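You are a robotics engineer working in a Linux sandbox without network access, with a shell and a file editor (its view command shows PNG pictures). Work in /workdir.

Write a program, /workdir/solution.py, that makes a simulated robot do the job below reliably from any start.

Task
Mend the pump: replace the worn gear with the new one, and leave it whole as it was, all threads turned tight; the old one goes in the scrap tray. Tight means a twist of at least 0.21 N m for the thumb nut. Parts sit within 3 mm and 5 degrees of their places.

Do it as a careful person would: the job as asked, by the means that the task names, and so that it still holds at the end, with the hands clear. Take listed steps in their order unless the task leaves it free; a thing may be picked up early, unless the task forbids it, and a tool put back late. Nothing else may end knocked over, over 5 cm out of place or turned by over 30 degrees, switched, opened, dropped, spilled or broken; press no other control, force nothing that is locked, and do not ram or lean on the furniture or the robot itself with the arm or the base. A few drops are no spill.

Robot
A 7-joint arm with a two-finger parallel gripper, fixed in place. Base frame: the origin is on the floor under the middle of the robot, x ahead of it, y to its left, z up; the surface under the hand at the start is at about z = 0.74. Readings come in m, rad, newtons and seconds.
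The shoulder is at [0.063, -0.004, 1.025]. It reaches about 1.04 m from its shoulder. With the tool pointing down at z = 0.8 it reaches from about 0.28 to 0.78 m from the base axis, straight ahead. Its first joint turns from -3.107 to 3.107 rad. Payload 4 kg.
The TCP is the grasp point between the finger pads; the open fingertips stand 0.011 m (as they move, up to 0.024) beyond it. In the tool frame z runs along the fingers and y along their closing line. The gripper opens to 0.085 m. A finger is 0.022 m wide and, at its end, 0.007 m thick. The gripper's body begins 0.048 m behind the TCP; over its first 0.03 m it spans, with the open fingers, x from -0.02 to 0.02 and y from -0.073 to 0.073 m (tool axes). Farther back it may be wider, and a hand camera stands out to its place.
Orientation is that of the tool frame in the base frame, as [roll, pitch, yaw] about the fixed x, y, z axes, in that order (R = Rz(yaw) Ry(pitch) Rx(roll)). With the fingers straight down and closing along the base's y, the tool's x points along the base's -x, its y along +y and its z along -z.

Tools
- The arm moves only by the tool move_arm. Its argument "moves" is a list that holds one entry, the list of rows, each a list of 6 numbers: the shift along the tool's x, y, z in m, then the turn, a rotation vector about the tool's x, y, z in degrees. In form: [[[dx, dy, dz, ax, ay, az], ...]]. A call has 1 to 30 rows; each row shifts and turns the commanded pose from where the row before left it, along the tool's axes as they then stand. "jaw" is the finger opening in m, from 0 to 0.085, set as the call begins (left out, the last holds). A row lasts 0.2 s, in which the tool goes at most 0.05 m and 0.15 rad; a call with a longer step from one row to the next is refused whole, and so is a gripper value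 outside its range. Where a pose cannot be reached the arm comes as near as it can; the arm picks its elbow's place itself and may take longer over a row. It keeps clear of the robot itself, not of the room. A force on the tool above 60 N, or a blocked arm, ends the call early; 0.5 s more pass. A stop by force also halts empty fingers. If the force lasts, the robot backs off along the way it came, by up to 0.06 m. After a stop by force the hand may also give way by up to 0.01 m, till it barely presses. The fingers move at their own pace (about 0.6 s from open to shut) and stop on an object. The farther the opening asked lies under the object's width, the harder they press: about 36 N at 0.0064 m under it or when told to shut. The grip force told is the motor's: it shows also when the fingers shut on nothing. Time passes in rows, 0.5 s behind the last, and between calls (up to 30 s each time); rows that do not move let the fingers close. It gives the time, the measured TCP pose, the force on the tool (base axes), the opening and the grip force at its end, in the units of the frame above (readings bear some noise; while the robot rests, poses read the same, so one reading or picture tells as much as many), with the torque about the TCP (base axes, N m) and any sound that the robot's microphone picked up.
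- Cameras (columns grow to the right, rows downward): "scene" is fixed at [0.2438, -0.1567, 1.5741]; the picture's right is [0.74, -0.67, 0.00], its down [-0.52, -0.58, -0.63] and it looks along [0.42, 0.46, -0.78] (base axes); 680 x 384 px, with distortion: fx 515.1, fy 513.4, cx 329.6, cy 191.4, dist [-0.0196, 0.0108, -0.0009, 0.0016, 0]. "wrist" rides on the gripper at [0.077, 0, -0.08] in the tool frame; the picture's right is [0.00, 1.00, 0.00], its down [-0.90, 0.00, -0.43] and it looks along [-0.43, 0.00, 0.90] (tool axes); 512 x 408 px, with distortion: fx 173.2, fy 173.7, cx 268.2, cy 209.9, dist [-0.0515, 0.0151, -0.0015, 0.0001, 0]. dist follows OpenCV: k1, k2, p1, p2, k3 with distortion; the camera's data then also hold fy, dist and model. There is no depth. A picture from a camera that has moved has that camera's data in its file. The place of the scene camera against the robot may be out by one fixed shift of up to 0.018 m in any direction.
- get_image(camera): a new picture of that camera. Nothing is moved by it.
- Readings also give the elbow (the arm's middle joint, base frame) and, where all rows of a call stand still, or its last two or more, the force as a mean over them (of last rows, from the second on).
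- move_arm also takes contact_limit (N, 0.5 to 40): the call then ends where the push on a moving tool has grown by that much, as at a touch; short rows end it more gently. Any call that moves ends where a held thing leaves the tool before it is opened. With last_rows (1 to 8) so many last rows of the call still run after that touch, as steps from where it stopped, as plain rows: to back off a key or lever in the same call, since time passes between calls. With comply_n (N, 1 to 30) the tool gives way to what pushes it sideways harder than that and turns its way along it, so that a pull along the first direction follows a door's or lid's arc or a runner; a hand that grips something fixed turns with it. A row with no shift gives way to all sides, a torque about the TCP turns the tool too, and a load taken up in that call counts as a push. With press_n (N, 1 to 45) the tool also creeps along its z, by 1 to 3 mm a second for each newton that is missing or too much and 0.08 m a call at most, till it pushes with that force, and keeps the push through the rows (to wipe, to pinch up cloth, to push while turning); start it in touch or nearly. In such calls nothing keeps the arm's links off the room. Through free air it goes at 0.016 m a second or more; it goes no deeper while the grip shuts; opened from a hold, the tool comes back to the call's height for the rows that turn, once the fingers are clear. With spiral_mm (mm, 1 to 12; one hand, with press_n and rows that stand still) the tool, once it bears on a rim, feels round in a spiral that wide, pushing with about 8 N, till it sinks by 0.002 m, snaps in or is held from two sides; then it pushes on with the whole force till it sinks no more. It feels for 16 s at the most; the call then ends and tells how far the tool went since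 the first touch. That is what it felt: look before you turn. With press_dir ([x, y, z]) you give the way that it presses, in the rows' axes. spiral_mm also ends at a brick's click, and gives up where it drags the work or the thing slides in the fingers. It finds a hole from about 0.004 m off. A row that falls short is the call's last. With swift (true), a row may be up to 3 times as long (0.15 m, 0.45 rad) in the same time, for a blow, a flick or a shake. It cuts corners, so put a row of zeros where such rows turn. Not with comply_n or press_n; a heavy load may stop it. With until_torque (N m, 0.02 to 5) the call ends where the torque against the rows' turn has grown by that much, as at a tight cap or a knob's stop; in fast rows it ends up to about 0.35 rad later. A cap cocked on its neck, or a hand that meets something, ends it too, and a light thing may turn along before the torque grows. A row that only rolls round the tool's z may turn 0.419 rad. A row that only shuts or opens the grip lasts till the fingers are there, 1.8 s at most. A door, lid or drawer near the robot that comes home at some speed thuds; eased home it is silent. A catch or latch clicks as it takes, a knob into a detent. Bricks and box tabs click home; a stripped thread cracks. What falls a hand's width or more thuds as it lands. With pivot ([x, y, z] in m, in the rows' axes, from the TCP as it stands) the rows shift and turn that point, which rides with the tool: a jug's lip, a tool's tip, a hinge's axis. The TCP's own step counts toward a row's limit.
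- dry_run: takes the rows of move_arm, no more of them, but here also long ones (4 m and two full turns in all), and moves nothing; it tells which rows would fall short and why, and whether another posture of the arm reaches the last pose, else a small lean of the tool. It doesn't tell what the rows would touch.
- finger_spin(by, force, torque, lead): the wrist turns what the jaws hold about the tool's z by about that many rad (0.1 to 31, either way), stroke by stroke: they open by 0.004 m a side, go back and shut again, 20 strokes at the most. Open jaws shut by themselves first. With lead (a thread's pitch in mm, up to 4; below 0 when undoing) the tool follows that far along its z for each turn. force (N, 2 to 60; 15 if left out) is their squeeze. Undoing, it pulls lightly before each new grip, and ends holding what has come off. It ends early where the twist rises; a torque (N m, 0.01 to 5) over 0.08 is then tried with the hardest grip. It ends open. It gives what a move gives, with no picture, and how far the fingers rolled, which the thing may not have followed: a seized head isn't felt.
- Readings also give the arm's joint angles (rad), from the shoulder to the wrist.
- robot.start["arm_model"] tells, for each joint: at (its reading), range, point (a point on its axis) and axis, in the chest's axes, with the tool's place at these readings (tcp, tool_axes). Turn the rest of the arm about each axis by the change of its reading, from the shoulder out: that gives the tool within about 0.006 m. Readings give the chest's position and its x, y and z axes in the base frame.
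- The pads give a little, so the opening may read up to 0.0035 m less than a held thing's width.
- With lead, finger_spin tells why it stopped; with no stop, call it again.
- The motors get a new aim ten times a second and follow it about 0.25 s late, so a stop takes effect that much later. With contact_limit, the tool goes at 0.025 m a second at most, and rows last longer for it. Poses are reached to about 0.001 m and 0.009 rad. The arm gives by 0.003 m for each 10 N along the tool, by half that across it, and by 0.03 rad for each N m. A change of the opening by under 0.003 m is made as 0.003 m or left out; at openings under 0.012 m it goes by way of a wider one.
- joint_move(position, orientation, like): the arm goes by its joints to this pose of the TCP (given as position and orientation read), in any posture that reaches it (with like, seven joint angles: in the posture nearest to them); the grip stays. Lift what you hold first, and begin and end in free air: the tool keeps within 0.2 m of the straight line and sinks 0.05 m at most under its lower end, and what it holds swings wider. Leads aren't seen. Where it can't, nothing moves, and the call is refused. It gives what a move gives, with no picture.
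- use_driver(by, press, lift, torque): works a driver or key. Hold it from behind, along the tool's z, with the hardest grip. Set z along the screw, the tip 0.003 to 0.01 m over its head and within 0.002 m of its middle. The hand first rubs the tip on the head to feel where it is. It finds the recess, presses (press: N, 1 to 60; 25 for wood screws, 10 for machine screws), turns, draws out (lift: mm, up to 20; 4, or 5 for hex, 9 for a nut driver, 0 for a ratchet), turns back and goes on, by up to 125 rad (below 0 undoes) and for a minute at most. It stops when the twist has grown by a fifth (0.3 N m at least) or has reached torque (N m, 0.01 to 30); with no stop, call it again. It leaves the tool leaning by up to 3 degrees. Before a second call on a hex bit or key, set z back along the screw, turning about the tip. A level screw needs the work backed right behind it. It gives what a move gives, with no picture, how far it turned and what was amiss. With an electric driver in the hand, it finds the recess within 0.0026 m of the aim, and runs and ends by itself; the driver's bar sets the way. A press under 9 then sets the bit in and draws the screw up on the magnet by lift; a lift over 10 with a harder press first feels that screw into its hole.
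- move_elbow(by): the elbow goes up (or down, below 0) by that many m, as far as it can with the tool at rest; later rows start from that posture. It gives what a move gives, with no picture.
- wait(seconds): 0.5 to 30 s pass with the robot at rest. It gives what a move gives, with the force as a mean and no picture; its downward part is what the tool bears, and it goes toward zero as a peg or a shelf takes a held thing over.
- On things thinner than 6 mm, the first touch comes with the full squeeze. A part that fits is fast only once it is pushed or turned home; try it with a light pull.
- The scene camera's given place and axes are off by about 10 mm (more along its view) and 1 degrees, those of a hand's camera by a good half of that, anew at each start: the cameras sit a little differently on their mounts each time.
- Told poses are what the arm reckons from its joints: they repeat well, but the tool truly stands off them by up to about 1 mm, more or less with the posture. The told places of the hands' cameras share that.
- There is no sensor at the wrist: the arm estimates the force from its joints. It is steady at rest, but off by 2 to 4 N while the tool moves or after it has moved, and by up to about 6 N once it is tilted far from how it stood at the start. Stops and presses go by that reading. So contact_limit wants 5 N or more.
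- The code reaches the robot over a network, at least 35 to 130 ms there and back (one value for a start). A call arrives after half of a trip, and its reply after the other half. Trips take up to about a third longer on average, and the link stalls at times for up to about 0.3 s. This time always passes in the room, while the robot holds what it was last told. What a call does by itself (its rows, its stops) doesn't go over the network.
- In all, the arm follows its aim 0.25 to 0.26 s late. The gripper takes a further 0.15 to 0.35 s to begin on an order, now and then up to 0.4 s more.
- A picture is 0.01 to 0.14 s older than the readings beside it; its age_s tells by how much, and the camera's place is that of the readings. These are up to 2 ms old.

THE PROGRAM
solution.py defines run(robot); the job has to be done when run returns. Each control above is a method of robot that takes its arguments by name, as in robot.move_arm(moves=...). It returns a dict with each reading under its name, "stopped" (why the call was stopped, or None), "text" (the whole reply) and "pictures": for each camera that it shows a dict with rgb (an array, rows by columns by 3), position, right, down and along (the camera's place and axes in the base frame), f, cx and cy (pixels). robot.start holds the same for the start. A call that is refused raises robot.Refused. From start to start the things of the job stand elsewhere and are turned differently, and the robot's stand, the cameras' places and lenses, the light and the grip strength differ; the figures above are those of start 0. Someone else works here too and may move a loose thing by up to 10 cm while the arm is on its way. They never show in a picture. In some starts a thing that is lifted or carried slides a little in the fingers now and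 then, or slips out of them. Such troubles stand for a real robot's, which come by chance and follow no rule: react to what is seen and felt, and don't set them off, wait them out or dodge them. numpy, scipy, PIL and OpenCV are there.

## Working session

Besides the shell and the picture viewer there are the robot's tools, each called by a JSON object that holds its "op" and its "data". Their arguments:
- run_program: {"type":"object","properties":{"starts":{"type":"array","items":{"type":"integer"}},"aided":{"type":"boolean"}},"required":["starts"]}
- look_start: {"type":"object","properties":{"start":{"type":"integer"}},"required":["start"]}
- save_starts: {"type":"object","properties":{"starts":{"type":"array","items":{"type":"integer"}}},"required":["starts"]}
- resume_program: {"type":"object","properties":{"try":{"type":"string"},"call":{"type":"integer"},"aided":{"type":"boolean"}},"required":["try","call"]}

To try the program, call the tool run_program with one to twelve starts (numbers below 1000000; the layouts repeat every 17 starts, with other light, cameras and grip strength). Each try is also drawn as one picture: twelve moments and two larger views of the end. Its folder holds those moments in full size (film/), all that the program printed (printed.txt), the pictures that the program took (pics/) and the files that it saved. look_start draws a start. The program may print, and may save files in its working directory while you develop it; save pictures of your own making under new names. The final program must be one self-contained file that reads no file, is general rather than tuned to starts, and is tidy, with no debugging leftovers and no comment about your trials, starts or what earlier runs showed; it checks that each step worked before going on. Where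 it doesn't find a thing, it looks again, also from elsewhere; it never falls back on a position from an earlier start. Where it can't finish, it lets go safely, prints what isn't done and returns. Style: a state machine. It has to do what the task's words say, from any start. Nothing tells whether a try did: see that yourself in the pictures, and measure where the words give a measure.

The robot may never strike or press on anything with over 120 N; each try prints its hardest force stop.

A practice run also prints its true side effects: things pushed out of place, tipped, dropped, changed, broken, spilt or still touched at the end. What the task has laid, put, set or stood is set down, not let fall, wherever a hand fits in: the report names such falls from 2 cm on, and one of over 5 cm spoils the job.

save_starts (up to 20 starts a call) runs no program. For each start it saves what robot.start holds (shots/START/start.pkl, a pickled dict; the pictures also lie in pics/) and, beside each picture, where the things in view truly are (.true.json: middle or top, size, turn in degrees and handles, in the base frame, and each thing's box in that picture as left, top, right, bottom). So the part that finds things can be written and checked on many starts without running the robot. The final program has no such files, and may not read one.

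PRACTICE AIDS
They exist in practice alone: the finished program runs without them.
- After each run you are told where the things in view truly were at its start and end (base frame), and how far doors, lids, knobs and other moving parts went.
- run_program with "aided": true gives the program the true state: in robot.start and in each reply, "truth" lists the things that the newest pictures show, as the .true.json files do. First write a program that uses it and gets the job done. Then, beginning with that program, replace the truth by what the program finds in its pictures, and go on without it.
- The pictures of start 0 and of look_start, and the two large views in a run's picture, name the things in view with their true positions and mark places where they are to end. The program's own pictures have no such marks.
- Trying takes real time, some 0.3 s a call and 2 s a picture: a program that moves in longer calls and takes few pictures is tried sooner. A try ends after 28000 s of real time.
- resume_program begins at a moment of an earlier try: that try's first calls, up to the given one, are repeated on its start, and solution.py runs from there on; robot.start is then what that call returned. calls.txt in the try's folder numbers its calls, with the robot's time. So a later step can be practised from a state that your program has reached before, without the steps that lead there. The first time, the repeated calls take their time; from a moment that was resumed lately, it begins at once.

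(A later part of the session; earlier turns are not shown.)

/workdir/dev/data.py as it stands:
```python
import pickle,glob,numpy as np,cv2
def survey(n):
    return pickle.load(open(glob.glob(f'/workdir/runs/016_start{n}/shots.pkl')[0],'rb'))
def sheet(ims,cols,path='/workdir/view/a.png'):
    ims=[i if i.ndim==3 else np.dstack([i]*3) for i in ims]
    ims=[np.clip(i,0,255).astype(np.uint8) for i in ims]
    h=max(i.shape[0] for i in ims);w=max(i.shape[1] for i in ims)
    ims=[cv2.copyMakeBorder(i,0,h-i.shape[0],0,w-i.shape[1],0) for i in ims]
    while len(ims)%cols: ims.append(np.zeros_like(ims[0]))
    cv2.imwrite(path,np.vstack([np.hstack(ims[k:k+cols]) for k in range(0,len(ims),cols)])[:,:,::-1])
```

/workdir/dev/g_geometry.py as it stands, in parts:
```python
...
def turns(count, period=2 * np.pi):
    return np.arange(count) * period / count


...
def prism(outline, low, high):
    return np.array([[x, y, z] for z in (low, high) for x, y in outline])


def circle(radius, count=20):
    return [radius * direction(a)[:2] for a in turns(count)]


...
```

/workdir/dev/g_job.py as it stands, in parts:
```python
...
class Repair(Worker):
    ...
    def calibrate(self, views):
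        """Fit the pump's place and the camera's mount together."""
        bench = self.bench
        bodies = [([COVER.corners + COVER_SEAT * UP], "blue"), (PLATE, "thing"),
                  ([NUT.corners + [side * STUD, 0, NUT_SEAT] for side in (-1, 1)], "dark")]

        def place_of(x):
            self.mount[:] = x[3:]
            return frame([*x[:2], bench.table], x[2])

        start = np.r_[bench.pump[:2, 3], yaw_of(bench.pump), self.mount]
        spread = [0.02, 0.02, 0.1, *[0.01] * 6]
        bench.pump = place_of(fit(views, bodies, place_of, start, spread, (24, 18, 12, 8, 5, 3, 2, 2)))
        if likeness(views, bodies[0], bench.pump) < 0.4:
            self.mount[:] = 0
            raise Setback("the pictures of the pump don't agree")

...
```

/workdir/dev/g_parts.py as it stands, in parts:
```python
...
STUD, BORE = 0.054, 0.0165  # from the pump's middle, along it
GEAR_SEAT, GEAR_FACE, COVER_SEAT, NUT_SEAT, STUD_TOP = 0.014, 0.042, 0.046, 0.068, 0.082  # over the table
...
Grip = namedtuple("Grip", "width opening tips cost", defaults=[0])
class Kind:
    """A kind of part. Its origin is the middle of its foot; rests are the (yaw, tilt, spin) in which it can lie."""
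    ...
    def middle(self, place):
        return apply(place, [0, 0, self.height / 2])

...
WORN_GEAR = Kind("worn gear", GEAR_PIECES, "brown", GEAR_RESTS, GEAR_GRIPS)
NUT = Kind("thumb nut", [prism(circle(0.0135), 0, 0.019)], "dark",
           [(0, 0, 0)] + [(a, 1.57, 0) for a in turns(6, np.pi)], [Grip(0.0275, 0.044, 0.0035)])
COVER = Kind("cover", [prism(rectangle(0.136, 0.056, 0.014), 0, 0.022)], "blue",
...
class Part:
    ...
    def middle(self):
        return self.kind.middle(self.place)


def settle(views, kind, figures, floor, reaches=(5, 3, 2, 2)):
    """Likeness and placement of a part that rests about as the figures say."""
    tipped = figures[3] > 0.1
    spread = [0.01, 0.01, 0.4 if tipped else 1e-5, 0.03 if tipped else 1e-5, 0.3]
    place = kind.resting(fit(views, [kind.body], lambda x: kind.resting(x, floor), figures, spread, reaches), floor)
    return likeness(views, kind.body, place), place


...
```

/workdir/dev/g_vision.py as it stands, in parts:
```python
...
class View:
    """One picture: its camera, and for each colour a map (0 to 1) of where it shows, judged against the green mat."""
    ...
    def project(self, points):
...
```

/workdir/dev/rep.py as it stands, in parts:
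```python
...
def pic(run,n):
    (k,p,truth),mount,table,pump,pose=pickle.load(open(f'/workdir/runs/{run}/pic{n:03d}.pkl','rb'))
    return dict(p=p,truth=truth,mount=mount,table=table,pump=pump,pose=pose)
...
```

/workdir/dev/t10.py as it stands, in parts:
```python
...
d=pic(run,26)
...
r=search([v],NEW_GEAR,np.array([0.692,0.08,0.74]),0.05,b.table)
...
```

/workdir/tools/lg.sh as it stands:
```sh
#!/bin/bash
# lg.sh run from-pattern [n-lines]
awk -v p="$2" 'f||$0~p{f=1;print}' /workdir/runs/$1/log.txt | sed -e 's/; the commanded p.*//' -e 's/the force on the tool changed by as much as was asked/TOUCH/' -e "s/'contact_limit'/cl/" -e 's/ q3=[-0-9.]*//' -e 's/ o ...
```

```bash
/workdir/tools/lg.sh 020_start12 'remove_cover' 135
```

```text
> remove_cover (real 813)
 [146] move12 {'jaw': 0.078} t=321.0 p=[ 0.3483 -0.6103 0.8554] h=0.0 q7=0.86 F=[-0.2, -4.3, -0.5] Mz=-0.05 w=0.078 
 [147] move1 t=321.8 p=[ 0.3492 -0.6107 0.8555] h=0.0 q7=0.87 F=[-0.7, -4.2, -0.4] Mz=-0.03 w=0.078 
 [148] move10 {cl: 8} t=324.3 p=[ 0.3487 -0.6108 0.8096] h=-0.007 q7=0.84 F=[-1.7, -3.8, -0.4] Mz=-0.06 w=0.078 
 [149] move1 {'jaw': 0} t=326.0 p=[ 0.3484 -0.6109 0.8105] h=-0.007 q7=0.83 F=[-1.7, -4.5, -0.3] Mz=0.02 w=0.056 
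> grasped cover (real 831)
< grasped [ 0.0006 -0. 0.0261] tilt 179.8 yaw 180.0
 [150] move10 {cl: 15} t=328.5 p=[ 0.3494 -0.6113 0.8554] h=-0.007 q7=0.85 F=[-2.3, -2.0, -2.2] Mz=-0.15 w=0.056 
> park (real 839)
 [151] move8 t=331.2 p=[ 0.3532 -0.4148 0.7898] h=-0.007 q7=0.33 F=[-2.0, -1.8, -1.3] Mz=-0.09 w=0.056 
 [152] move7 {cl: 7} t=333.3 p=[ 0.3531 -0.4147 0.7651] h=0.002 q7=0.32 F=[-0.1, -3.4, -3.8] Mz=-0.07 w=0.056 stopped in row 7: TOUCH
 [153] move1 {'jaw': 0.078} t=334.4 p=[ 0.3531 -0.4147 0.7652] h=0.002 q7=0.32 F=[-0.1, -3.6, -1.7] Mz=-0.08 w=0.0784 
 [154] move2 t=335.4 p=[ 0.3527 -0.4142 0.8103] h=0.002 q7=0.37 F=[-2.7, -5.4, -1.4] Mz=-0.02 w=0.0784 
> pull_worn_gear (real 861)
 [155] move7 {'jaw': 0.085} t=337.5 p=[ 0.2985 -0.6098 0.8682] h=0.002 q7=0.89 F=[0.2, -2.6, -2.0] Mz=0.03 w=0.0852 
 [156] image 
 T steel gear [0.367, -0.61, 0.779] y-180.0 t0 
 T pump cover [0.354, -0.415, 0.751] y-179.0 t0 
 T thumb nut [0.458, -0.463, 0.749] y-39.0 t0 
 T thumb nut [0.273, -0.498, 0.749] y88.0 t0 
 T worn gear [0.334, -0.61, 0.779] y-162.0 t0
 [157] move3 {'jaw': 0.03} t=339.5 p=[ 0.3331 -0.6106 0.8562] h=-0.004 q7=0.86 F=[-2.2, -4.4, -0.1] Mz=-0.14 w=0.0296 
 [158] move1 t=340.2 p=[ 0.3327 -0.6108 0.8564] h=-0.004 q7=0.86 F=[-2.1, -4.5, -0.5] Mz=-0.08 w=0.0296 
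 [159] move9 {cl: 8} t=342.6 p=[ 0.3325 -0.6103 0.8115] h=-0.003 q7=0.84 F=[-2.3, -5.6, 1.0] Mz=-0.03 w=0.0296 
 [160] move1 {'jaw': 0} t=343.9 p=[ 0.3322 -0.6105 0.8116] h=-0.003 q7=0.84 F=[-2.3, -5.9, 1.1] Mz=-0.03 w=0.012 
> grasped worn gear (real 884)
< grasped [ 0.0002 -0. 0.0592] tilt 180.0 yaw 179.9
 [161] move12 {cl: 15} t=346.9 p=[ 0.3326 -0.6102 0.8676] h=-0.003 q7=0.88 F=[0.1, -4.1, -2.0] Mz=-0.09 w=0.012 
> scrap_worn_gear (real 890)
 [162] move7 t=349.8 p=[ 0.1803 -0.6811 0.8415] h=0.0 q7=1.17 F=[-0.2, -3.2, -1.6] Mz=-0.11 w=0.012 
 [163] image 
 T worn gear [0.182, -0.681, 0.809] y-162.0 t0
 search scrap tray 1 0.91 [ 0.1813 -0.6815 0.7509] t0 y16.3
 [164] move10 {cl: 7} t=352.7 p=[ 0.1801 -0.6818 0.8015] h=0.0 q7=1.15 F=[0.9, -4.4, 1.1] Mz=0.02 w=0.012 stopped in row 10: TOUCH
 [165] move1 {'jaw': 0.03} t=354.0 p=[ 0.1801 -0.6818 0.8015] h=0.0 q7=1.15 F=[1.2, -4.5, 0.7] Mz=0.01 w=0.0304 
 [166] move2 t=355.0 p=[ 0.1802 -0.6813 0.8461] h=0.0 q7=1.18 F=[-1.6, -4.8, -1.1] Mz=-0.08 w=0.0304 
> read_mesh (real 913)
 [167] move14 {'jaw': 0.085} t=358.5 p=[ 0.3659 -0.5602 0.8697] h=-1.573 q7=-0.74 F=[-1.4, -2.7, -0.1] Mz=-0.16 w=0.0848 
 [168] image 
 T worn gear [0.182, -0.682, 0.769] y-162.0 t0
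> fit_new_gear (real 921)
> pick new gear (real 921)
 [169] move8 {'jaw': 0.085} t=360.9 p=[ 0.1637 -0.4196 0.8884] h=-1.571 q7=-0.62 F=[-1.5, -4.3, -0.7] Mz=-0.06 w=0.0848 
 [170] image
 search new gear 1 0.80 [ 0.1996 -0.4698 0.7634] t0 y16.8
 [171] move4 {'jaw': 0.03} t=363.7 p=[ 0.1998 -0.4694 0.8415] h=-1.571 q7=-0.67 F=[-1.1, -3.1, -1.0] Mz=-0.04 w=0.0304 
 [172] move1 t=364.5 p=[ 0.1998 -0.4693 0.8432] h=-1.571 q7=-0.67 F=[-0.5, -3.5, -0.9] Mz=-0.12 w=0.0304 
 [173] move1 t=365.2 p=[ 0.1989 -0.4705 0.8422] h=-1.571 q7=-0.67 F=[-0.7, -3.8, -1.2] Mz=-0.04 w=0.0304 
 [174] image
 search new gear 2 0.78 [ 0.1995 -0.4699 0.7634] t0 y16.7
 [175] move1 t=367.2 p=[ 0.1994 -0.4703 0.8427] h=-1.571 q7=-0.68 F=[-0.5, -3.5, -1.1] Mz=-0.04 w=0.0304 
 [176] move10 {cl: 8} t=369.7 p=[ 0.1994 -0.47 0.7976] h=-1.571 q7=-0.71 F=[1.5, -4.6, 0.0] Mz=0.04 w=0.0304 
 [177] move1 {'jaw': 0} t=371.1 p=[ 0.1993 -0.47 0.7976] h=-1.571 q7=-0.71 F=[1.3, -4.6, 0.0] Mz=0.03 w=0.012 
> grasped new gear (real 945)
< grasped [-0.0002 0. 0.0592] tilt 179.9 yaw -106.8
 [178] move7 {cl: 15} t=373.0 p=[ 0.1991 -0.4697 0.8275] h=-1.571 q7=-0.69 F=[0.8, -4.8, -2.8] Mz=-0.03 w=0.012 
 [179] move13 t=376.3 p=[ 0.3329 -0.6104 0.8918] h=-0.288 q7=0.60 F=[0.1, -3.1, 0.2] Mz=-0.08 w=0.012 
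> check_hold (real 954)
 [180] image 
 T new gear [0.333, -0.61, 0.86] y126.0 t0
 inhand [ -0.801 0.0649 -2.6416 -34.9812] 0.5 0.55
< check_hold [-0.0002 0. 0.0592] tilt 179.9 yaw -106.8
 [181] move17 {cl: 7} t=380.3 p=[ 0.3331 -0.6104 0.8112] h=-0.288 q7=0.55 F=[-1.3, -3.7, 3.8] Mz=-0.05 w=0.012 
 [182] move1 {'jaw': 0.03} t=381.9 p=[ 0.333 -0.6104 0.8111] h=-0.288 q7=0.55 F=[-1.1, -4.2, 0.0] Mz=-0.04 w=0.0296 
 [183] move1 t=382.6 p=[ 0.3331 -0.6096 0.8534] h=-0.286 q7=0.57 F=[-1.5, -4.8, -0.1] Mz=-0.08 w=0.0296 
> touch (real 968)
 [184] move3 {'jaw': 0.001} t=384.4 p=[ 0.3326 -0.6111 0.8517] h=-0.288 q7=0.58 F=[-1.1, -4.1, 0.9] Mz=-0.01 w=0.0 
 [185] move8 {cl: 6} t=386.6 p=[ 0.3332 -0.6105 0.8269] h=-0.286 q7=0.57 F=[-0.7, -2.8, 0.4] Mz=-0.03 w=0.0 stopped in row 8: TOUCH
 [186] move1 t=387.3 p=[ 0.3321 -0.6087 0.856 ] h=-0.286 q7=0.58 F=[-0.6, -4.2, -2.1] Mz=-0.04 w=0.0 
< touch 0.8025 expected 0.8024
> fit_cover (real 976)
> pick cover (real 976)
 [187] move6 {'jaw': 0.085} t=390.1 p=[ 0.3027 -0.4496 0.8887] h=0.002 q7=0.55 F=[-0.1, -3.5, -0.5] Mz=-0.06 w=0.0852 
 [188] image 
 T new gear [0.333, -0.61, 0.779] y126.0 t0
 search cover 1 0.96 [ 0.3537 -0.4149 0.7494] t0 y-179.7
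 [189] move4 {'jaw': 0.078} t=391.8 p=[ 0.3543 -0.4151 0.8093] h=0.002 q7=0.36 F=[-0.2, -2.8, -0.8] Mz=-0.01 w=0.0784 
 [190] move1 t=392.5 p=[ 0.3539 -0.4156 0.8098] h=0.0 q7=0.36 F=[0.0, -3.1, -0.2] Mz=-0.04 w=0.0784 
 [191] move1 t=393.3 p=[ 0.3529 -0.4151 0.8097] h=0.009 q7=0.36 F=[-0.1, -2.7, -0.4] Mz=-0.01 w=0.0784 
 [192] image
 search cover 2 0.95 [ 0.3537 -0.4148 0.7494] t0 y-179.7
 [193] move1 t=394.3 p=[ 0.3546 -0.4149 0.8086] h=0.009 q7=0.36 F=[-1.1, -3.3, -0.6] Mz=0.01 w=0.0784 
 [194] move1 t=395.0 p=[ 0.3532 -0.4145 0.8099] h=0.009 q7=0.37 F=[-2.3, -2.5, 0.0] Mz=-0.05 w=0.0784 
 [195] move10 {cl: 8} t=397.6 p=[ 0.3539 -0.4146 0.7643] h=0.003 q7=0.31 F=[-1.1, -4.2, -0.6] Mz=-0.02 w=0.0784 
 [196] move1 {'jaw': 0} t=399.4 p=[ 0.3537 -0.4147 0.7645] h=0.003 q7=0.31 F=[-1.2, -4.1, -0.8] Mz=-0.02 w=0.056 
> grasped cover (real 996)
< grasped [-0.0001 -0. 0.0261] tilt 179.7 yaw 180.0
 [197] move7 {cl: 15} t=401.4 p=[ 0.3533 -0.4142 0.7953] h=0.003 q7=0.34 F=[-1.3, -4.7, -3.3] Mz=-0.03 w=0.056 
 [198] move8 t=403.1 p=[ 0.3515 -0.4732 0.8738] h=-0.003 q7=0.53 F=[-0.1, -1.9, -0.6] Mz=-0.06 w=0.0 stopped in row 4: the held thing left the tool
!! SETBACK the cover slipped out of the fingers
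> let_go (real 1003)
 [199] move1 {'jaw': 0.016} t=404.2 p=[ 0.3516 -0.4737 0.8737] h=-0.003 q7=0.53 F=[-0.2, -2.8, -1.1] Mz=-0.04 w=0.016 
 [200] move5 {cl: 15} t=405.8 p=[ 0.3512 -0.4731 0.8982] h=-0.003 q7=0.55 F=[0.8, -2.9, -0.9] Mz=-0.09 w=0.016 
> fit_cover (real 1006)
> pick cover (real 1006)
 [201] move4 {'jaw': 0.085} t=408.3 p=[ 0.3015 -0.4377 0.8881] h=-0.003 q7=0.53 F=[1.1, -3.6, 1.0] Mz=0.04 w=0.0852 
 [202] image 
 T pump cover [0.363, -0.443, 0.751] y-155.0 t0
 search cover 1 0.84 [ 0.3622 -0.4436 0.7494] t0 y24.8
 [203] move6 {'jaw': 0.078} t=410.5 p=[ 0.3627 -0.4437 0.8095] h=0.433 q7=0.79 F=[-0.4, -4.7, 0.7] Mz=-0.01 w=0.078 
 [204] image
 search cover 2 0.82 [ 0.3623 -0.4438 0.7494] t0 y24.6
 [205] move10 {cl: 8} t=413.2 p=[ 0.3618 -0.4435 0.7643] h=0.431 q7=0.74 F=[-0.3, -5.5, -0.4] Mz=-0.03 w=0.078 
 [206] move1 {'jaw': 0} t=414.9 p=[ 0.3618 -0.4439 0.7645] h=0.431 q7=0.75 F=[0.1, -4.2, -0.7] Mz=-0.05 w=0.056 
> grasped cover (real 1018)
< grasped [ 0.0006 -0. 0.0261] tilt 179.8 yaw -180.0
 [207] move7 {cl: 15} t=416.8 p=[ 0.3621 -0.4435 0.795 ] h=0.431 q7=0.78 F=[0.5, -4.4, -4.2] Mz=-0.12 w=0.056 
 [208] move7 t=419.2 p=[ 0.3481 -0.6111 0.8593] h=-0.004 q7=0.85 F=[-1.3, -3.6, -0.8] Mz=-0.05 w=0.056 
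> check_hold (real 1026)
 [209] image 
 T pump cover [0.349, -0.611, 0.846] y180.0 t0
 inhand [-1.2771 0.1709 -5.9843 -0. ] 0.32 0.39
< check_hold [ 0.0006 -0. 0.0261] tilt 179.8 yaw -180.0
 [210] move1 t=420.0 p=[ 0.3479 -0.6109 0.8584] h=-0.003 q7=0.85 F=[-1.3, -3.1, -1.4] Mz=-0.01 w=0.056 
 [211] move1 t=420.8 p=[ 0.3485 -0.61 0.8587] h=-0.003 q7=0.85 F=[-1.2, -3.2, -1.1] Mz=-0.01 w=0.056 
 [212] move11 {cl: 7} t=423.5 p=[ 0.3485 -0.6102 0.8098] h=-0.004 q7=0.82 F=[-2.8, -3.8, 3.3] Mz=0.05 w=0.056 
 [213] move1 {'jaw': 0.078} t=425.1 p=[ 0.3484 -0.6103 0.8101] h=-0.002 q7=0.83 F=[-0.9, -4.2, -0.4] Mz=-0.01 w=0.0784 
 [214] move2 t=426.0 p=[ 0.3484 -0.6094 0.8512] h=0.0 q7=0.85 F=[-0.1, -4.8, -1.9] Mz=-0.11 w=0.0784 
> touch (real 1040)
 [215] move3 {'jaw': 0.001} t=427.7 p=[ 0.349 -0.6103 0.856 ] h=-0.002 q7=0.86 F=[-1.2, -4.5, -1.0] Mz=-0.04 w=0.0 
 [216] move8 {cl: 6} t=429.9 p=[ 0.3492 -0.6102 0.8311] h=-0.002 q7=0.85 F=[-1.0, -4.2, -1.7] Mz=-0.04 w=0.0 stopped in row 8: TOUCH
 [217] move1 t=430.7 p=[ 0.3485 -0.6107 0.86 ] h=-0.002 q7=0.86 F=[0.1, -3.8, -1.8] Mz=-0.02 w=0.0 
< touch 0.8067 expected 0.8064
> start_nut (real 1048)
> pick thumb nut (real 1048)
 [218] move5 {'jaw': 0.085} t=433.2 p=[ 0.4072 -0.4966 0.8883] h=-0.002 q7=0.57 F=[0.2, -4.0, -0.1] Mz=-0.03 w=0.0848 
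 [219] image 
 T new gear [0.334, -0.61, 0.779] y126.0 t0
 search thumb nut 1 0.70 [ 0.4572 -0.4639 0.7479] t0 y-5.5
 [220] move4 {'jaw': 0.044} t=435.3 p=[ 0.4569 -0.4628 0.8106] h=0.007 q7=0.45 F=[-1.5, -4.6, -2.1] Mz=-0.03 w=0.0449 
 [221] move1 t=436.1 p=[ 0.4569 -0.4639 0.811 ] h=-0.002 q7=0.45 F=[-1.1, -4.5, -1.1] Mz=-0.02 w=0.0449 
 [222] image
 search thumb nut 2 0.56 [ 0.4579 -0.4638 0.7479] t0 y12.1
 [223] move1 t=437.0 p=[ 0.4574 -0.4647 0.8113] h=0.0 q7=0.45 F=[-1.1, -3.8, -0.7] Mz=-0.07 w=0.0449 
 [224] move1 t=437.7 p=[ 0.458 -0.4636 0.811 ] h=0.0 q7=0.45 F=[-1.0, -3.9, -0.5] Mz=-0.09 w=0.0449 
```

```bash
/workdir/tools/lg.sh 020_start12 '^  .225' 75 190
```

```text
 [225] move10 {cl: 8} t=440.3 p=[ 0.4579 -0.4639 0.7651] h=0.0 q7=0.42 F=[-1.8, -3.3, -0.8] Mz=-0.07 w=0.0449 
 [226] move1 {'jaw': 0} t=442.1 p=[ 0.4578 -0.4642 0.7661] h=0.0 q7=0.42 F=[-1.4, -3.2, -0.7] Mz=-0.09 w=0.0276 
> grasped thumb nut (real 1062)
< grasped [ 0.0002 -0. 0.0277] tilt 179.8 yaw -12.1
 [227] move7 {cl: 15} t=444.1 p=[ 0.4581 -0.4639 0.796 ] h=0.0 q7=0.43 F=[-0.3, -3.9, -0.9] Mz=-0.05 w=0.0276 
 [228] move14 t=447.5 p=[ 0.4034 -0.6107 0.8615] h=1.442 q7=2.28 F=[-1.3, -4.4, -1.0] Mz=-0.12 w=0.0276 
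 [229] move1 t=448.2 p=[ 0.4033 -0.6104 0.8606] h=1.441 q7=2.29 F=[-1.1, -4.7, -1.0] Mz=-0.11 w=0.0276 
 [230] move1 t=449.0 p=[ 0.4033 -0.6103 0.8604] h=1.442 q7=2.28 F=[-2.1, -4.6, -0.8] Mz=-0.14 w=0.0276 
 [231] move6 {cl: 6} t=450.9 p=[ 0.4034 -0.6098 0.8407] h=1.442 q7=2.26 F=[-0.8, -4.3, -0.6] Mz=-0.03 w=0.0272 stopped in row 6: TOUCH
 [232] move3 {'press_n': 6, 'spiral_mm': 4} t=468.1 p=[ 0.4033 -0.6099 0.8404] h=1.407 q7=2.25 F=[1.5, -5.2, 5.4] Mz=-0.08 w=0.0272 the tool went since the first touch: [-0.0001, -0.0001, -0
 [233] move13 {'press_n': 5} t=476.0 p=[ 0.4031 -0.6103 0.8392] h=2.693 q7=-2.56 F=[4.1, -4.2, 4.8] Mz=-0.01 w=0.0272 
 [234] move1 {'jaw': 0.044} t=477.6 p=[ 0.4032 -0.6102 0.8391] h=2.693 q7=-2.56 F=[0.7, -5.4, 0.1] Mz=-0.05 w=0.0449 
 [235] move13 t=483.1 p=[ 0.3993 -0.6105 0.8342] h=1.436 q7=2.30 F=[-0.9, -2.3, -2.6] Mz=0.02 w=0.0449 
 [236] move1 t=483.9 p=[ 0.4014 -0.6101 0.8384] h=1.435 q7=2.30 F=[-0.3, -2.6, -0.8] Mz=-0.07 w=0.0449 
 [237] move1 t=484.6 p=[ 0.4026 -0.6107 0.8403] h=1.443 q7=2.30 F=[-0.4, -2.1, -0.1] Mz=0.0 w=0.0449 
 [238] move1 {'jaw': 0} t=485.8 p=[ 0.4033 -0.6109 0.8406] h=1.443 q7=2.30 F=[1.1, -3.1, -0.2] Mz=0.06 w=0.0279 
 [239] move13 {'press_n': 5} t=493.8 p=[ 0.404 -0.6105 0.8393] h=2.724 q7=-2.50 F=[2.1, -2.6, 4.7] Mz=-0.01 w=0.0279 
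 [240] move1 t=494.6 p=[ 0.404 -0.6105 0.8393] h=2.724 q7=-2.50 F=[3.3, -4.3, -1.4] Mz=-0.04 w=0.0279 
> tighten_nut (real 1134)
 [241] move1 {'jaw': 0.044} t=495.9 p=[ 0.4026 -0.611 0.8394] h=2.724 q7=-2.50 F=[-0.2, -4.0, -1.4] Mz=0.0 w=0.0445 
 [242] move13 t=501.4 p=[ 0.4026 -0.6107 0.839 ] h=1.442 q7=2.31 F=[-0.3, -4.3, -0.9] Mz=-0.12 w=0.0445 
 [243] move1 t=502.1 p=[ 0.4023 -0.6112 0.8384] h=1.44 q7=2.31 F=[0.0, -4.2, -1.0] Mz=0.0 w=0.0445 
 [244] move1 t=502.9 p=[ 0.4028 -0.6102 0.8394] h=1.44 q7=2.30 F=[0.4, -4.2, -0.9] Mz=-0.03 w=0.0445 
 [245] move1 {'jaw': 0} t=504.2 p=[ 0.4032 -0.6102 0.8394] h=1.442 q7=2.30 F=[2.1, -4.5, 0.0] Mz=0.04 w=0.0272 
 [246] move13 {'until_torque': 0.3} t=509.6 p=[ 0.4031 -0.6101 0.8384] h=2.717 q7=-2.30 F=[-0.1, -4.4, 2.4] Mz=-0.03 w=0.0272 
 [247] move1 {'jaw': 0.044} t=510.8 p=[ 0.4029 -0.6103 0.8379] h=2.725 q7=-2.29 F=[-1.6, -3.8, -1.2] Mz=-0.15 w=0.0439 
 [248] move13 t=516.1 p=[ 0.403 -0.6104 0.8377] h=1.444 q7=2.35 F=[0.4, -1.5, 0.6] Mz=-0.12 w=0.0439 
 [249] move1 t=516.9 p=[ 0.4027 -0.6103 0.8386] h=1.44 q7=2.35 F=[0.8, -2.2, 0.4] Mz=-0.08 w=0.0439 
 [250] move1 {'jaw': 0} t=518.8 p=[ 0.4031 -0.6104 0.8389] h=1.44 q7=2.35 F=[1.9, -2.7, 0.5] Mz=-0.11 w=0.0279 
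 [251] move13 {'until_torque': 0.3} t=527.9 p=[ 0.4034 -0.6103 0.8376] h=2.723 q7=-2.30 F=[1.0, -2.2, 0.4] Mz=-0.02 w=0.0279 
 [252] move1 {'jaw': 0.044} t=529.0 p=[ 0.403 -0.6104 0.8375] h=2.723 q7=-2.30 F=[-0.6, -2.2, 0.3] Mz=-0.06 w=0.0445 
 [253] move13 t=534.5 p=[ 0.4023 -0.6101 0.8372] h=1.44 q7=2.30 F=[-0.1, -4.0, -0.5] Mz=-0.1 w=0.0445 
 [254] move1 t=535.3 p=[ 0.4034 -0.6102 0.8375] h=1.438 q7=2.31 F=[0.0, -3.9, -1.4] Mz=-0.17 w=0.0445 
 [255] move1 t=536.0 p=[ 0.4028 -0.6106 0.8381] h=1.438 q7=2.30 F=[-0.7, -3.9, -1.3] Mz=-0.13 w=0.0445 
 [256] move1 {'jaw': 0} t=537.2 p=[ 0.4032 -0.6107 0.8383] h=1.438 q7=2.30 F=[1.2, -4.5, -0.9] Mz=-0.12 w=0.0276 
 [257] move13 {'until_torque': 0.3} t=544.9 p=[ 0.4038 -0.6106 0.8371] h=2.719 q7=-2.31 F=[0.4, -2.7, -0.8] Mz=-0.05 w=0.0272 
 [258] move1 {'jaw': 0.044} t=546.1 p=[ 0.403 -0.6105 0.8371] h=2.723 q7=-2.30 F=[-1.7, -4.9, -0.7] Mz=-0.07 w=0.0439 
 [259] move13 t=551.5 p=[ 0.4023 -0.6113 0.836 ] h=1.442 q7=2.31 F=[-1.4, -4.7, 1.3] Mz=-0.08 w=0.0439 
 [260] move1 t=552.2 p=[ 0.403 -0.6102 0.8379] h=1.442 q7=2.31 F=[-1.5, -4.5, 1.3] Mz=-0.03 w=0.0439 
 [261] move1 t=553.0 p=[ 0.4034 -0.61 0.8364] h=1.442 q7=2.31 F=[-1.5, -3.9, 0.8] Mz=-0.02 w=0.0439 
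 [262] move1 {'jaw': 0} t=554.1 p=[ 0.4034 -0.6099 0.8371] h=1.442 q7=2.31 F=[-0.5, -4.2, 0.4] Mz=-0.04 w=0.0276 
 [263] move13 {'until_torque': 0.3} t=559.5 p=[ 0.403 -0.6101 0.8359] h=2.719 q7=-2.30 F=[-2.2, -4.5, 1.8] Mz=-0.06 w=0.0276 
 [264] move1 {'jaw': 0.044} t=560.7 p=[ 0.403 -0.6101 0.8358] h=2.719 q7=-2.30 F=[-1.9, -4.4, -1.1] Mz=-0.05 w=0.0445 
 [265] move13 t=566.1 p=[ 0.4033 -0.6105 0.8357] h=1.443 q7=2.35 F=[-0.9, -3.2, 0.2] Mz=-0.03 w=0.0445 
 [266] move1 {'jaw': 0} t=567.4 p=[ 0.4032 -0.6105 0.835 ] h=1.44 q7=2.35 F=[-0.9, -3.8, 0.0] Mz=-0.08 w=0.0276 
 [267] move10 {'until_torque': 0.3} t=572.5 p=[ 0.4034 -0.6101 0.8342] h=-2.564 q7=-1.30 F=[-1.0, -3.7, 0.2] Mz=-0.09 w=0.0276 
 [268] move1 {'jaw': 0.044} t=573.7 p=[ 0.4034 -0.6101 0.8342] h=-2.564 q7=-1.30 F=[-0.8, -4.3, 0.1] Mz=-0.06 w=0.0439 
 [269] move5 t=575.9 p=[ 0.4026 -0.6104 0.8337] h=-0.564 q7=0.35 F=[-0.1, -2.2, 0.3] Mz=-0.07 w=0.0439 
 [270] move1 t=576.7 p=[ 0.4035 -0.6111 0.8353] h=-0.564 q7=0.35 F=[0.6, -1.9, -0.1] Mz=-0.03 w=0.0439 
 [271] move1 t=577.4 p=[ 0.4026 -0.6101 0.8352] h=-0.564 q7=0.34 F=[0.6, -2.3, 0.2] Mz=-0.04 w=0.0439 
 [272] move1 {'jaw': 0} t=579.8 p=[ 0.4025 -0.6098 0.8341] h=-0.558 q7=0.35 F=[0.8, -2.4, 0.3] Mz=-0.04 w=0.0272 
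 [273] fing {'by': 12, 'lead': 1.25, 'torque': 0.4, 'force': 30} t=609.4 p=[ 0.4033 -0.6102 0.8326] h=-0.752 q7=0.22 F=[0.9, -3.2, -0.8] Mz=0.01 w=0.0408 the twist at the wrist rose to the t
 [274] fing {'by': 12, 'lead': 1.25, 'torque': 0.4, 'force': 30} t=621.5 p=[ 0.4031 -0.61 0.8326] h=-0.852 q7=0.13 F=[-0.8, -2.4, -1.5] Mz=-0.08 w=0.0408 the twist at the wrist rose to the t
 [275] move1 {'jaw': 0.044} t=622.8 p=[ 0.4034 -0.61 0.8683] h=-0.852 q7=0.14 F=[-0.2, -3.1, -1.3] Mz=-0.07 w=0.0436 
> touch (real 1355)
 [276] move3 {'jaw': 0.001} t=624.5 p=[ 0.4027 -0.6106 0.8739] h=-0.852 q7=0.14 F=[-0.3, -2.5, -2.0] Mz=-0.03 w=0.0 
 [277] move8 {cl: 6} t=626.5 p=[ 0.4027 -0.6107 0.8498] h=-0.852 q7=0.13 F=[-1.2, -5.6, -0.9] Mz=-0.07 w=0.0 stopped in row 7: TOUCH
 [278] move1 t=627.3 p=[ 0.4032 -0.6096 0.8787] h=-0.852 q7=0.14 F=[-1.3, -5.0, -0.8] Mz=0.02 w=0.0 
< touch 0.8254 expected 0.8254
> start_nut (real 1361)
> pick thumb nut (real 1361)
 [279] move8 {'jaw': 0.085} t=630.6 p=[ 0.2131 -0.4881 0.8892] h=-0.785 q7=0.28 F=[-1.2, -4.3, -0.8] Mz=-0.07 w=0.0848 
 [280] image 
 T thumb nut [0.404, -0.61, 0.817] y-3.0 t0
 search thumb nut 1 0.66 [ 0.2715 -0.4976 0.7519] t90 y-48.2
 [281] move20 {'jaw': 0.044} t=635.7 p=[ 0.3045 -0.4654 0.7984] h=-2.367 q7=-2.03 F=[-4.0, -1.9, 2.8] Mz=0.02 w=0.0449 
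 [282] move1 t=636.5 p=[ 0.3046 -0.4653 0.7987] h=-2.367 q7=-2.03 F=[-4.0, -2.1, 3.2] Mz=0.0 w=0.0449 
 [283] move1 t=637.2 p=[ 0.3049 -0.4644 0.7995] h=-2.365 q7=-2.02 F=[-3.6, -2.4, 3.2] Mz=0.0 w=0.0449 
 [284] image
 search thumb nut 2 0.63 [ 0.2719 -0.4989 0.7479] t0 y0.2
 [285] move9 {'jaw': 0.044} t=639.9 p=[ 0.2718 -0.4987 0.8109] h=-2.354 q7=-1.18 F=[-0.3, -4.9, -0.4] Mz=0.06 w=0.0449 
 [286] move9 {cl: 8} t=642.3 p=[ 0.2725 -0.4986 0.7661] h=-2.354 q7=-1.17 F=[0.3, -4.2, 0.9] Mz=0.0 w=0.0449 
 [287] move1 {'jaw': 0} t=644.1 p=[ 0.2724 -0.4986 0.7661] h=-2.354 q7=-1.17 F=[0.3, -4.3, 0.9] Mz=-0.01 w=0.0272 
> grasped thumb nut (real 1384)
< grasped [0.0006 0. 0.0277] tilt 179.9 yaw -135.0
```

```bash
/workdir/tools/lg.sh 020_start0 'start_nut' 75 190; echo; /workdir/tools/lg.sh 020_start2 'scrap_worn' 30 190
```

```text
> start_nut (real 984)
> pick thumb nut (real 984)
 [198] move8 {'jaw': 0.085} t=387.5 p=[0.4554 0.4327 0.8894] h=-1.571 q7=-2.42 F=[0.7, -1.2, 2.0] Mz=0.0 w=0.0847 
 [199] image
 search thumb nut 1 0.68 [0.4901 0.382 0.7529] t90 y-10.9
 [200] move4 {'jaw': 0.044} t=389.6 p=[0.4913 0.3871 0.8145] h=-1.71 q7=-2.44 F=[-0.1, -1.0, -0.2] Mz=0.08 w=0.0448 
 [201] move1 t=390.4 p=[0.4912 0.3872 0.8146] h=-1.71 q7=-2.44 F=[0.0, -1.0, 0.0] Mz=0.08 w=0.0448 
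 [202] image
 search thumb nut 2 0.56 [0.489 0.3837 0.7529] t91 y108.5
 [203] move16 {'jaw': 0.044} t=394.5 p=[0.4947 0.3854 0.8155] h=0.19 q7=-0.81 F=[-1.6, -0.2, -0.8] Mz=0.09 w=0.0448 
 [204] move1 t=395.2 p=[0.4948 0.3852 0.8154] h=0.188 q7=-0.81 F=[-1.4, -0.2, -0.8] Mz=0.09 w=0.0448 
 [205] move1 t=396.0 p=[0.4948 0.3849 0.8144] h=0.188 q7=-0.81 F=[-0.5, -1.3, 0.0] Mz=0.07 w=0.0448 
 [206] move9 {cl: 8} t=398.3 p=[0.4944 0.3846 0.7697] h=0.188 q7=-0.82 F=[-0.9, 0.1, 2.5] Mz=-0.1 w=0.0448 
 [207] move1 {'jaw': 0} t=400.0 p=[0.4945 0.3846 0.7701] h=0.188 q7=-0.82 F=[-0.9, 0.3, 2.7] Mz=-0.12 w=0.028 
> grasped thumb nut (real 1003)
< grasped [-0.0148 -0. 0.0173] tilt 90.0 yaw -90.1
 [208] move7 {cl: 15} t=401.9 p=[0.4946 0.3846 0.8002] h=0.188 q7=-0.81 F=[-0.1, 0.8, -1.0] Mz=0.11 w=0.028 
> park (real 1006)
 [209] move11 t=404.2 p=[0.4774 0.3249 0.8545] h=0.588 q7=-0.43 F=[-1.0, -0.8, 0.1] Mz=0.04 w=0.0 stopped in row 6: the held thing left the tool
!! SETBACK the thumb nut slipped out of the fingers
> let_go (real 1010)
 [210] move1 {'jaw': 0.016} t=405.4 p=[0.4777 0.3247 0.8547] h=0.587 q7=-0.43 F=[-0.5, -0.2, 0.8] Mz=0.05 w=0.0161 
 [211] move9 {cl: 15} t=407.8 p=[0.4779 0.3249 0.8995] h=0.587 q7=-0.40 F=[1.3, 0.9, -1.1] Mz=0.04 w=0.0161 
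> start_nut (real 1014)
> pick thumb nut (real 1014)
 [212] move4 {'jaw': 0.085} t=410.3 p=[0.4503 0.2655 0.8899] h=0.588 q7=-0.37 F=[-0.1, -0.2, -0.4] Mz=0.08 w=0.0851 
 [213] image 
 T thumb nut [0.484, 0.353, 0.749] y35.0 t0
 search thumb nut 1 0.57 [0.4835 0.3518 0.7529] t90 y-87.7
 [214] move7 {'jaw': 0.044} t=413.0 p=[0.4887 0.3521 0.8143] h=-0.03 q7=-0.98 F=[0.3, -1.4, -0.8] Mz=0.12 w=0.0441 
 [215] move1 t=413.8 p=[0.4886 0.3517 0.8144] h=-0.03 q7=-0.99 F=[0.7, -1.0, -1.5] Mz=0.1 w=0.0441 
 [216] move1 t=414.5 p=[0.4886 0.3517 0.8153] h=-0.03 q7=-0.99 F=[0.7, -0.9, -1.3] Mz=0.09 w=0.0441 
 [217] image
 search thumb nut 2 0.57 [0.4835 0.3519 0.7529] t90 y-84.3
 [218] move4 {'jaw': 0.085} t=416.2 p=[0.4351 0.3889 0.89 ] h=-0.049 q7=-1.07 F=[-0.2, -0.8, 0.6] Mz=0.01 w=0.0851 
 [219] image
 search thumb nut 1 0.59 [0.4816 0.3532 0.7529] t90 y166.2
 [220] move19 {'jaw': 0.044} t=423.6 p=[0.4822 0.3978 0.8005] h=1.538 q7=0.72 F=[0.4, -0.3, 0.0] Mz=0.04 w=0.0441 
 [221] move1 t=424.3 p=[0.4821 0.398 0.8009] h=1.536 q7=0.72 F=[0.4, -0.2, 0.1] Mz=0.04 w=0.0441 out of reach, approached as far as the arm can: row 1 (row 1: joint 6 at its end (1 is at the
 [222] move1 t=425.2 p=[0.4821 0.398 0.8009] h=1.536 q7=0.72 F=[0.3, -0.2, 0.0] Mz=0.05 w=0.0441 
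 [223] image
 search thumb nut 2 0.46 [0.4839 0.3512 0.7529] t90 y90.4
 [224] move8 {'jaw': 0.085} t=427.9 p=[0.4448 0.3055 0.89 ] h=1.527 q7=1.02 F=[-1.7, 0.5, -0.5] Mz=0.0 w=0.0851 
 [225] image
 search thumb nut 1 0.63 [0.4839 0.3528 0.7529] t90 y172.0
 [226] move10 {'jaw': 0.044} t=431.2 p=[0.4777 0.4 0.8005] h=1.702 q7=0.83 F=[-0.8, 0.0, -0.3] Mz=0.09 w=0.0441 
 [227] move1 t=432.0 p=[0.4782 0.399 0.8005] h=1.702 q7=0.83 F=[-0.6, -0.1, 0.4] Mz=0.05 w=0.0441 
 [228] image
 search thumb nut 2 0.50 [0.4829 0.3523 0.7529] t90 y94.7
 [229] move8 {'jaw': 0.085} t=434.7 p=[0.4545 0.2984 0.8901] h=1.696 q7=1.18 F=[-0.1, -1.2, -0.8] Mz=0.09 w=0.0851 
 [230] image
 search thumb nut 1 0.63 [0.4854 0.3512 0.7489] t0 y-2.2
 [231] move4 {'jaw': 0.044} t=436.8 p=[0.4856 0.351 0.811 ] h=1.574 q7=1.06 F=[-0.8, 1.7, 2.1] Mz=0.08 w=0.0444 
 [232] move1 t=437.6 p=[0.4855 0.351 0.8119] h=1.574 q7=1.06 F=[-1.7, 1.5, 1.2] Mz=0.07 w=0.0444 
 [233] image
 search thumb nut 2 0.63 [0.4833 0.3533 0.7529] t90 y93.2
 [234] move15 {'jaw': 0.044} t=441.5 p=[0.445 0.3802 0.8 ] h=2.537 q7=1.09 F=[-1.5, -0.2, 1.1] Mz=0.15 w=0.0444 
 [235] move1 t=442.3 p=[0.4452 0.38 0.8005] h=2.54 q7=1.09 F=[-1.0, 0.1, 1.1] Mz=0.09 w=0.0444 
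 [236] move9 {cl: 8} t=444.6 p=[0.4691 0.363 0.7666] h=2.54 q7=1.09 F=[-1.1, 1.2, 1.6] Mz=0.01 w=0.0444 
 [237] move1 {'jaw': 0} t=446.5 p=[0.469 0.3631 0.7667] h=2.54 q7=1.09 F=[-1.0, 1.2, 1.5] Mz=0.01 w=0.0276 
> grasped thumb nut (real 1063)
< grasped [-0.0116 -0. 0.0278] tilt 130.1 yaw 0.1
 [238] move7 {cl: 15} t=448.4 p=[0.4686 0.3636 0.7962] h=2.538 q7=1.12 F=[-0.9, -0.5, -1.3] Mz=0.04 w=0.0276 
> park (real 1066)
 [239] move19 t=452.9 p=[0.4641 0.2384 0.7906] h=2.098 q7=2.35 F=[0.2, 0.9, 0.8] Mz=0.1 w=0.0276 
 [240] move7 {cl: 7} t=454.8 p=[0.4641 0.2383 0.772 ] h=2.101 q7=2.37 F=[-0.2, -0.8, 1.4] Mz=-0.07 w=0.0273 stopped in row 7: TOUCH
 [241] move1 {'jaw': 0.044} t=456.0 p=[0.4641 0.2383 0.7719] h=2.101 q7=2.37 F=[0.0, -0.9, 0.4] Mz=-0.07 w=0.0441 
 [242] move2 t=457.1 p=[0.4811 0.2079 0.8012] h=2.102 q7=2.34 F=[0.3, -0.9, -0.1] Mz=0.04 w=0.0441 
> pick thumb nut (real 1077)
 [243] move10 {'jaw': 0.085} t=460.0 p=[0.5137 0.2248 0.889 ] h=2.096 q7=1.61 F=[0.9, 0.7, -0.9] Mz=-0.02 w=0.0847 
 [244] image 
 T thumb nut [0.457, 0.254, 0.754] y30.0 t90
 search thumb nut 1 0.48 [0.4605 0.2492 0.7529] t90 y-41.2
 [245] move17 {'jaw': 0.085} t=464.2 p=[0.3397 0.2857 0.9795] h=-0.002 q7=-0.66 F=[-0.1, -0.1, -0.6] Mz=0.07 w=0.0847 
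 [246] image

> scrap_worn_gear (real 867)
 [157] move8 t=331.6 p=[0.6774 0.04 0.8911] h=1.569 q7=1.18 F=[1.3, -0.7, -0.1] Mz=-0.09 w=0.0 stopped in row 7: the held thing left the tool
!! SETBACK the worn gear slipped out of the fingers
> let_go (real 876)
 [158] move1 {'jaw': 0.016} t=332.9 p=[0.6772 0.0405 0.8907] h=1.569 q7=1.18 F=[1.3, -0.3, -1.1] Mz=-0.06 w=0.016 
 [159] move2 {cl: 15} t=333.9 p=[0.6771 0.0404 0.8987] h=1.569 q7=1.19 F=[0.6, -0.3, -2.3] Mz=-0.02 w=0.016 
> scrap_worn_gear (real 882)
> pick worn gear (real 882)
 [160] move4 {'jaw': 0.085} t=336.4 p=[ 0.64 -0.008 0.8892] h=1.524 q7=1.16 F=[-0.2, -0.3, -2.1] Mz=-0.08 w=0.0851 
 [161] image 
 T worn gear [0.719, 0.038, 0.762] y59.0 t90 
 T scrap tray [0.682, 0.047, 0.752] y-180.0 t0
 search worn gear 1 
 [162] move13 {'jaw': 0.085} t=340.0 p=[0.5599 0.0349 0.9793] h=0.001 q7=-0.26 F=[-0.6, -1.0, -2.1] Mz=0.01 w=0.0851 
 [163] image
 search worn gear 1 
 [164] move6 {'jaw': 0.085} t=342.4 p=[0.5595 0.2145 0.9789] h=-0.005 q7=-0.60 F=[0.5, -0.2, -1.7] Mz=0.03 w=0.0851 
 [165] image
 search worn gear 1 
 [166] move10 {'jaw': 0.085} t=345.8 p=[ 0.3382 -0.0352 0.9791] h=0.002 q7=0.12 F=[0.2, -1.2, -1.3] Mz=-0.04 w=0.0851 
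 [167] image
 search worn gear 1 
 [168] move8 {'jaw': 0.085} t=348.5 p=[0.3401 0.2144 0.9796] h=0.004 q7=-0.84 F=[-0.4, -0.6, -1.7] Mz=0.0 w=0.0851 
 [169] image
 search worn gear 1 
 [170] move10 {'jaw': 0.085} t=351.8 p=[0.561 0.4626 0.9791] h=-0.007 q7=-0.86 F=[-0.5, 0.2, -1.7] Mz=-0.05 w=0.0851 
 [171] image
 search worn gear 1 
 [172] move7 {'jaw': 0.085} t=354.6 p=[0.3394 0.464 0.9794] h=-0.005 q7=-1.29 F=[0.2, -0.6, -1.4] Mz=0.01 w=0.0851 
 [173] image
```

```bash
cd /workdir/dev; cat > t11.py <<'EOF'
from rep import *
def crop(d,pt,size=56,scale=5):
    v=View(d['p'],d['mount']); c=np.round(v.project(np.array(pt))).astype(int)-size//2
    big=cv2.copyMakeBorder(d['p']['rgb'],300,300,300,300,0)
    return cv2.resize(big[c[1]+300:c[1]+300+size,c[0]+300:c[0]+300+size],None,fx=scale,fy=scale,interpolation=cv2.INTER_CUBIC)
if __name__=='__main__':
  ims=[]
  for run,n,pt in [('020_start0',199,(0.491,0.383,0.749)),('020_start0',202,(0.491,0.383,0.749)),('020_start0',217,(0.484,0.353,0.749)),('020_start0',223,(0.484,0.353,0.749)),('020_start0',233,(0.484,0.353,0.749)),('020_start0',244,(0.457,0.254,0.754)),('020_start12',219,(0.458,-0.463,0.749)),('020_start12',284,(0.273,-0.498,0.749))]:
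    ims.append(np.clip(crop(pic(run,n),pt)*1.6,0,255))
  sheet(ims,4)
  print([t for t in pic('020_start0',244)['truth'] if 'nut' in t['name']])
EOF
python3 t11.py
```

```text
[{'name': 'thumb nut', 'centre': [0.457, 0.254, 0.754], 'size': [0.028, 0.028, 0.019], 'yaw': 30.0, 'tilt': 90, 'foot_top_z': [0.735, 0.773]}, {'name': 'thumb nut', 'centre': [0.49, 0.122, 0.749], 'size': [0.028, 0.028, 0.019], 'yaw': 28.0, 'tilt': 0, 'foot_top_z': [0.74, 0.759]}]
```

View /workdir/view/a.png

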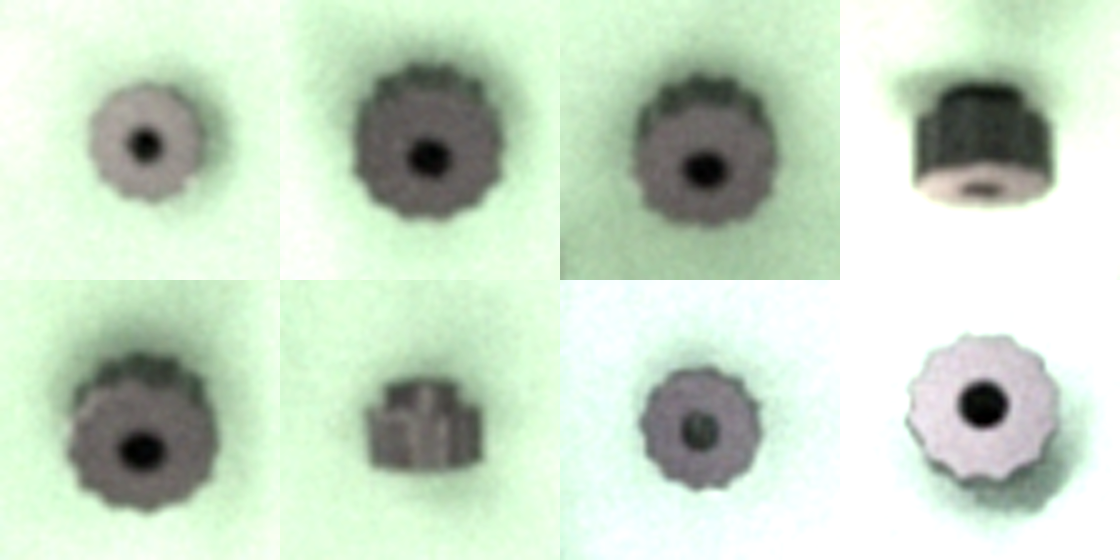

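```bash
cd /workdir/dev; python3 - <<'EOF'
def sub(f,a,b):
    s=open(f).read(); assert s.count(a)==1,(f,a,s.count(a)); open(f,'w').write(s.replace(a,b))
sub('g_parts.py','''NUT = Kind("thumb nut", [prism(circle(0.0135), 0, 0.019)], "dark",
           [(0, 0, 0)] + [(a, 1.57, 0) for a in turns(6, np.pi)], [Grip(0.0275, 0.044, 0.0035)])''',
'''NUT = Kind("thumb nut", [prism(circle(0.009, 12), 0, 0.006), prism(circle(0.0135), 0.006, 0.019)], "grey",
           [(0, 0, 0), (0, np.pi, 0)] + [(a, np.pi / 2, 0) for a in turns(12)],
           [Grip(0.0275, 0.044, 0.0035), Grip(0.0275, 0.035, 0.0035, 1)])''')
sub('g_parts.py','tipped = figures[3] > 0.1','tipped = np.sin(figures[3]) > 0.1')
sub('g_vision.py','''            "pale":''','''            "grey": grey,
            "pale":''')
sub('g_job.py','''([NUT.corners + [side * STUD, 0, NUT_SEAT] for side in (-1, 1)], "dark")''','''([piece + [side * STUD, 0, NUT_SEAT] for piece in NUT.pieces for side in (-1, 1)], "dark")''')
EOF
cat > sub.py <<'EOF'
def sub(f,a,b):
    f='/workdir/dev/'+f
    s=open(f).read(); assert s.count(a)==1,(f,a,s.count(a)); open(f,'w').write(s.replace(a,b))
EOF
cat > t12.py <<'EOF'
from rep import *
for run,ns,pt in [('020_start0',[199],(0.491,0.383,0.749)),('020_start0',[199,202],(0.491,0.383,0.749)),('020_start0',[213],(0.484,0.353,0.749)),('020_start0',[213,217],(0.484,0.353,0.749)),('020_start0',[219,223],(0.484,0.353,0.749)),('020_start0',[230,233],(0.484,0.353,0.749)),('020_start0',[244],(0.457,0.254,0.754)),('020_start0',[244,246],(0.457,0.254,0.754)),('020_start12',[219],(0.458,-0.463,0.749)),('020_start12',[219,222],(0.458,-0.463,0.749)),('020_start12',[280],(0.273,-0.498,0.749)),('020_start12',[280,284],(0.273,-0.498,0.749))]:
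    D=[pic(run,n) for n in ns]; V=[View(d['p'],d['mount']) for d in D]
    R=[settle(V,NUT,np.r_[pt[:2],r],D[0]['table']) for r in NUT.rests]
    lying=max(R[2:],key=lambda r:r[0])
    print(run,ns,'up %.2f down %.2f lying %.2f'%(R[0][0],R[1][0],lying[0]),(NUT.middle(max(R,key=lambda r:r[0])[1])-pt)*1000,lying[1][:3,2])
EOF
python3 t12.py; python3 t10.py | grep -E '^0.0(12|36) (0 -90|180 90)' | cut -c1-200
```

```text
020_start0 [199] up 0.81 down 0.86 lying 0.80 [-0.0106  1.1696 -0.1326] [ 0.3736  0.9276 -0.008 ]
020_start0 [199, 202] up 0.57 down 0.69 lying 0.68 [-0.4579  1.4113 -0.1326] [0.8808 0.4734 0.0018]
020_start0 [213] up 0.57 down 0.68 lying 0.73 [0.2314 0.1056 3.8924] [-0.8904  0.4552 -0.0035]
020_start0 [213, 217] up 0.58 down 0.55 lying 0.70 [-1.5836 -1.558   3.8492] [-0.5504  0.8348 -0.0083]
020_start0 [219, 223] up 0.48 down 0.44 lying 0.57 [ 0.5321 -1.375   3.8191] [-0.9936 -0.1129 -0.0064]
020_start0 [230, 233] up 0.65 down 0.63 lying 0.72 [-1.977  -0.6876  3.9286] [ 0.8357 -0.5488 -0.0201]
020_start0 [244] up 0.38 down 0.41 lying 0.62 [-0.5305 -2.9446 -1.1136] [ 0.8201 -0.5722  0.0064]
020_start0 [244, 246] up 0.40 down 0.42 lying 0.60 [-0.7622 -2.8068 -1.0863] [ 0.8045 -0.5938  0.0136]
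020_start12 [219] up 0.83 down 0.88 lying 0.77 [-1.915   0.6516 -1.1326] [-0.5669  0.8237 -0.0088]
020_start12 [219, 222] up 0.62 down 0.66 lying 0.71 [-1.3237 -1.5239  2.8701] [-0.5181  0.8553 -0.0032]
020_start12 [280] up 0.74 down 0.85 lying 0.79 [-0.3969  1.3519 -1.1326] [ 0.0655  0.9978 -0.0082]
020_start12 [280, 284] up 0.76 down 0.65 lying 0.73 [-1.2445 -0.7327 -1.1326] [-0.5423 -0.8402  0.0003]
0.012 0 -90 [ 0.7099  0.089   0.7765 -2.6136 -0.0087  0.015 ] True [ 0.6635  1.1592 -2.756 ] -0.0029 [ 0.     -0.0185  0.0139  0.0038] [0.719  0.0729 0.7626]
0.012 180 90 [ 0.7099  0.089   0.7765  0.528  -0.0087  0.015 ] True [0.6635 1.1592 0.3856] -0.0212 [ 0.084  0.    -0.094  0.026] [0.7839 0.1322 0.8691]
0.012 0 -90 [ 0.7099  0.089   0.7765 -2.6136 -0.0087  0.015 ] True [ 0.6635  1.1592 -2.756 ] -0.0023 [ 0.008  -0.0135  0.0145  0.0038] [0.7096 0.0732 0.7621]
0.012 180 90 [ 0.7099  0.089   0.7765  0.528  -0.0087  0.015 ] True [0.6635 1.1592 0.3856] -0.0212 [ 0.084  0.    -0.094  0.026] [0.7839 0.1322 0.8691]
0.036 0 -90 [ 0.6862  0.0752  0.7756 -2.6136 -0.0087  0.015 ] True [ 0.6382  1.0721 -2.7405] -0.0022 [-0.008  -0.0315  0.01    0.0038] [0.7088 0.0519 0.7654]
0.036 180 90 [ 0.6862  0.0752  0.7756  0.528  -0.0087  0.015 ] True [0.6382 1.0721 0.4011] -0.0022 [0.008  0.0315 0.01   0.0038] [0.7088 0.0519 0.7654]
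0.036 0 -90 [ 0.6862  0.0752  0.7756 -2.6136 -0.0087  0.015 ] True [ 0.6382  1.0721 -2.7405] -0.0016 [-0.008  -0.0265  0.0119  0.0038] [0.7062 0.0562 0.7635]
0.036 180 90 [ 0.6862  0.0752  0.7756  0.528  -0.0087  0.015 ] True [0.6382 1.0721 0.4011] -0.0016 [0.008  0.0265 0.0119 0.0038] [0.7062 0.0562 0.7635]
```

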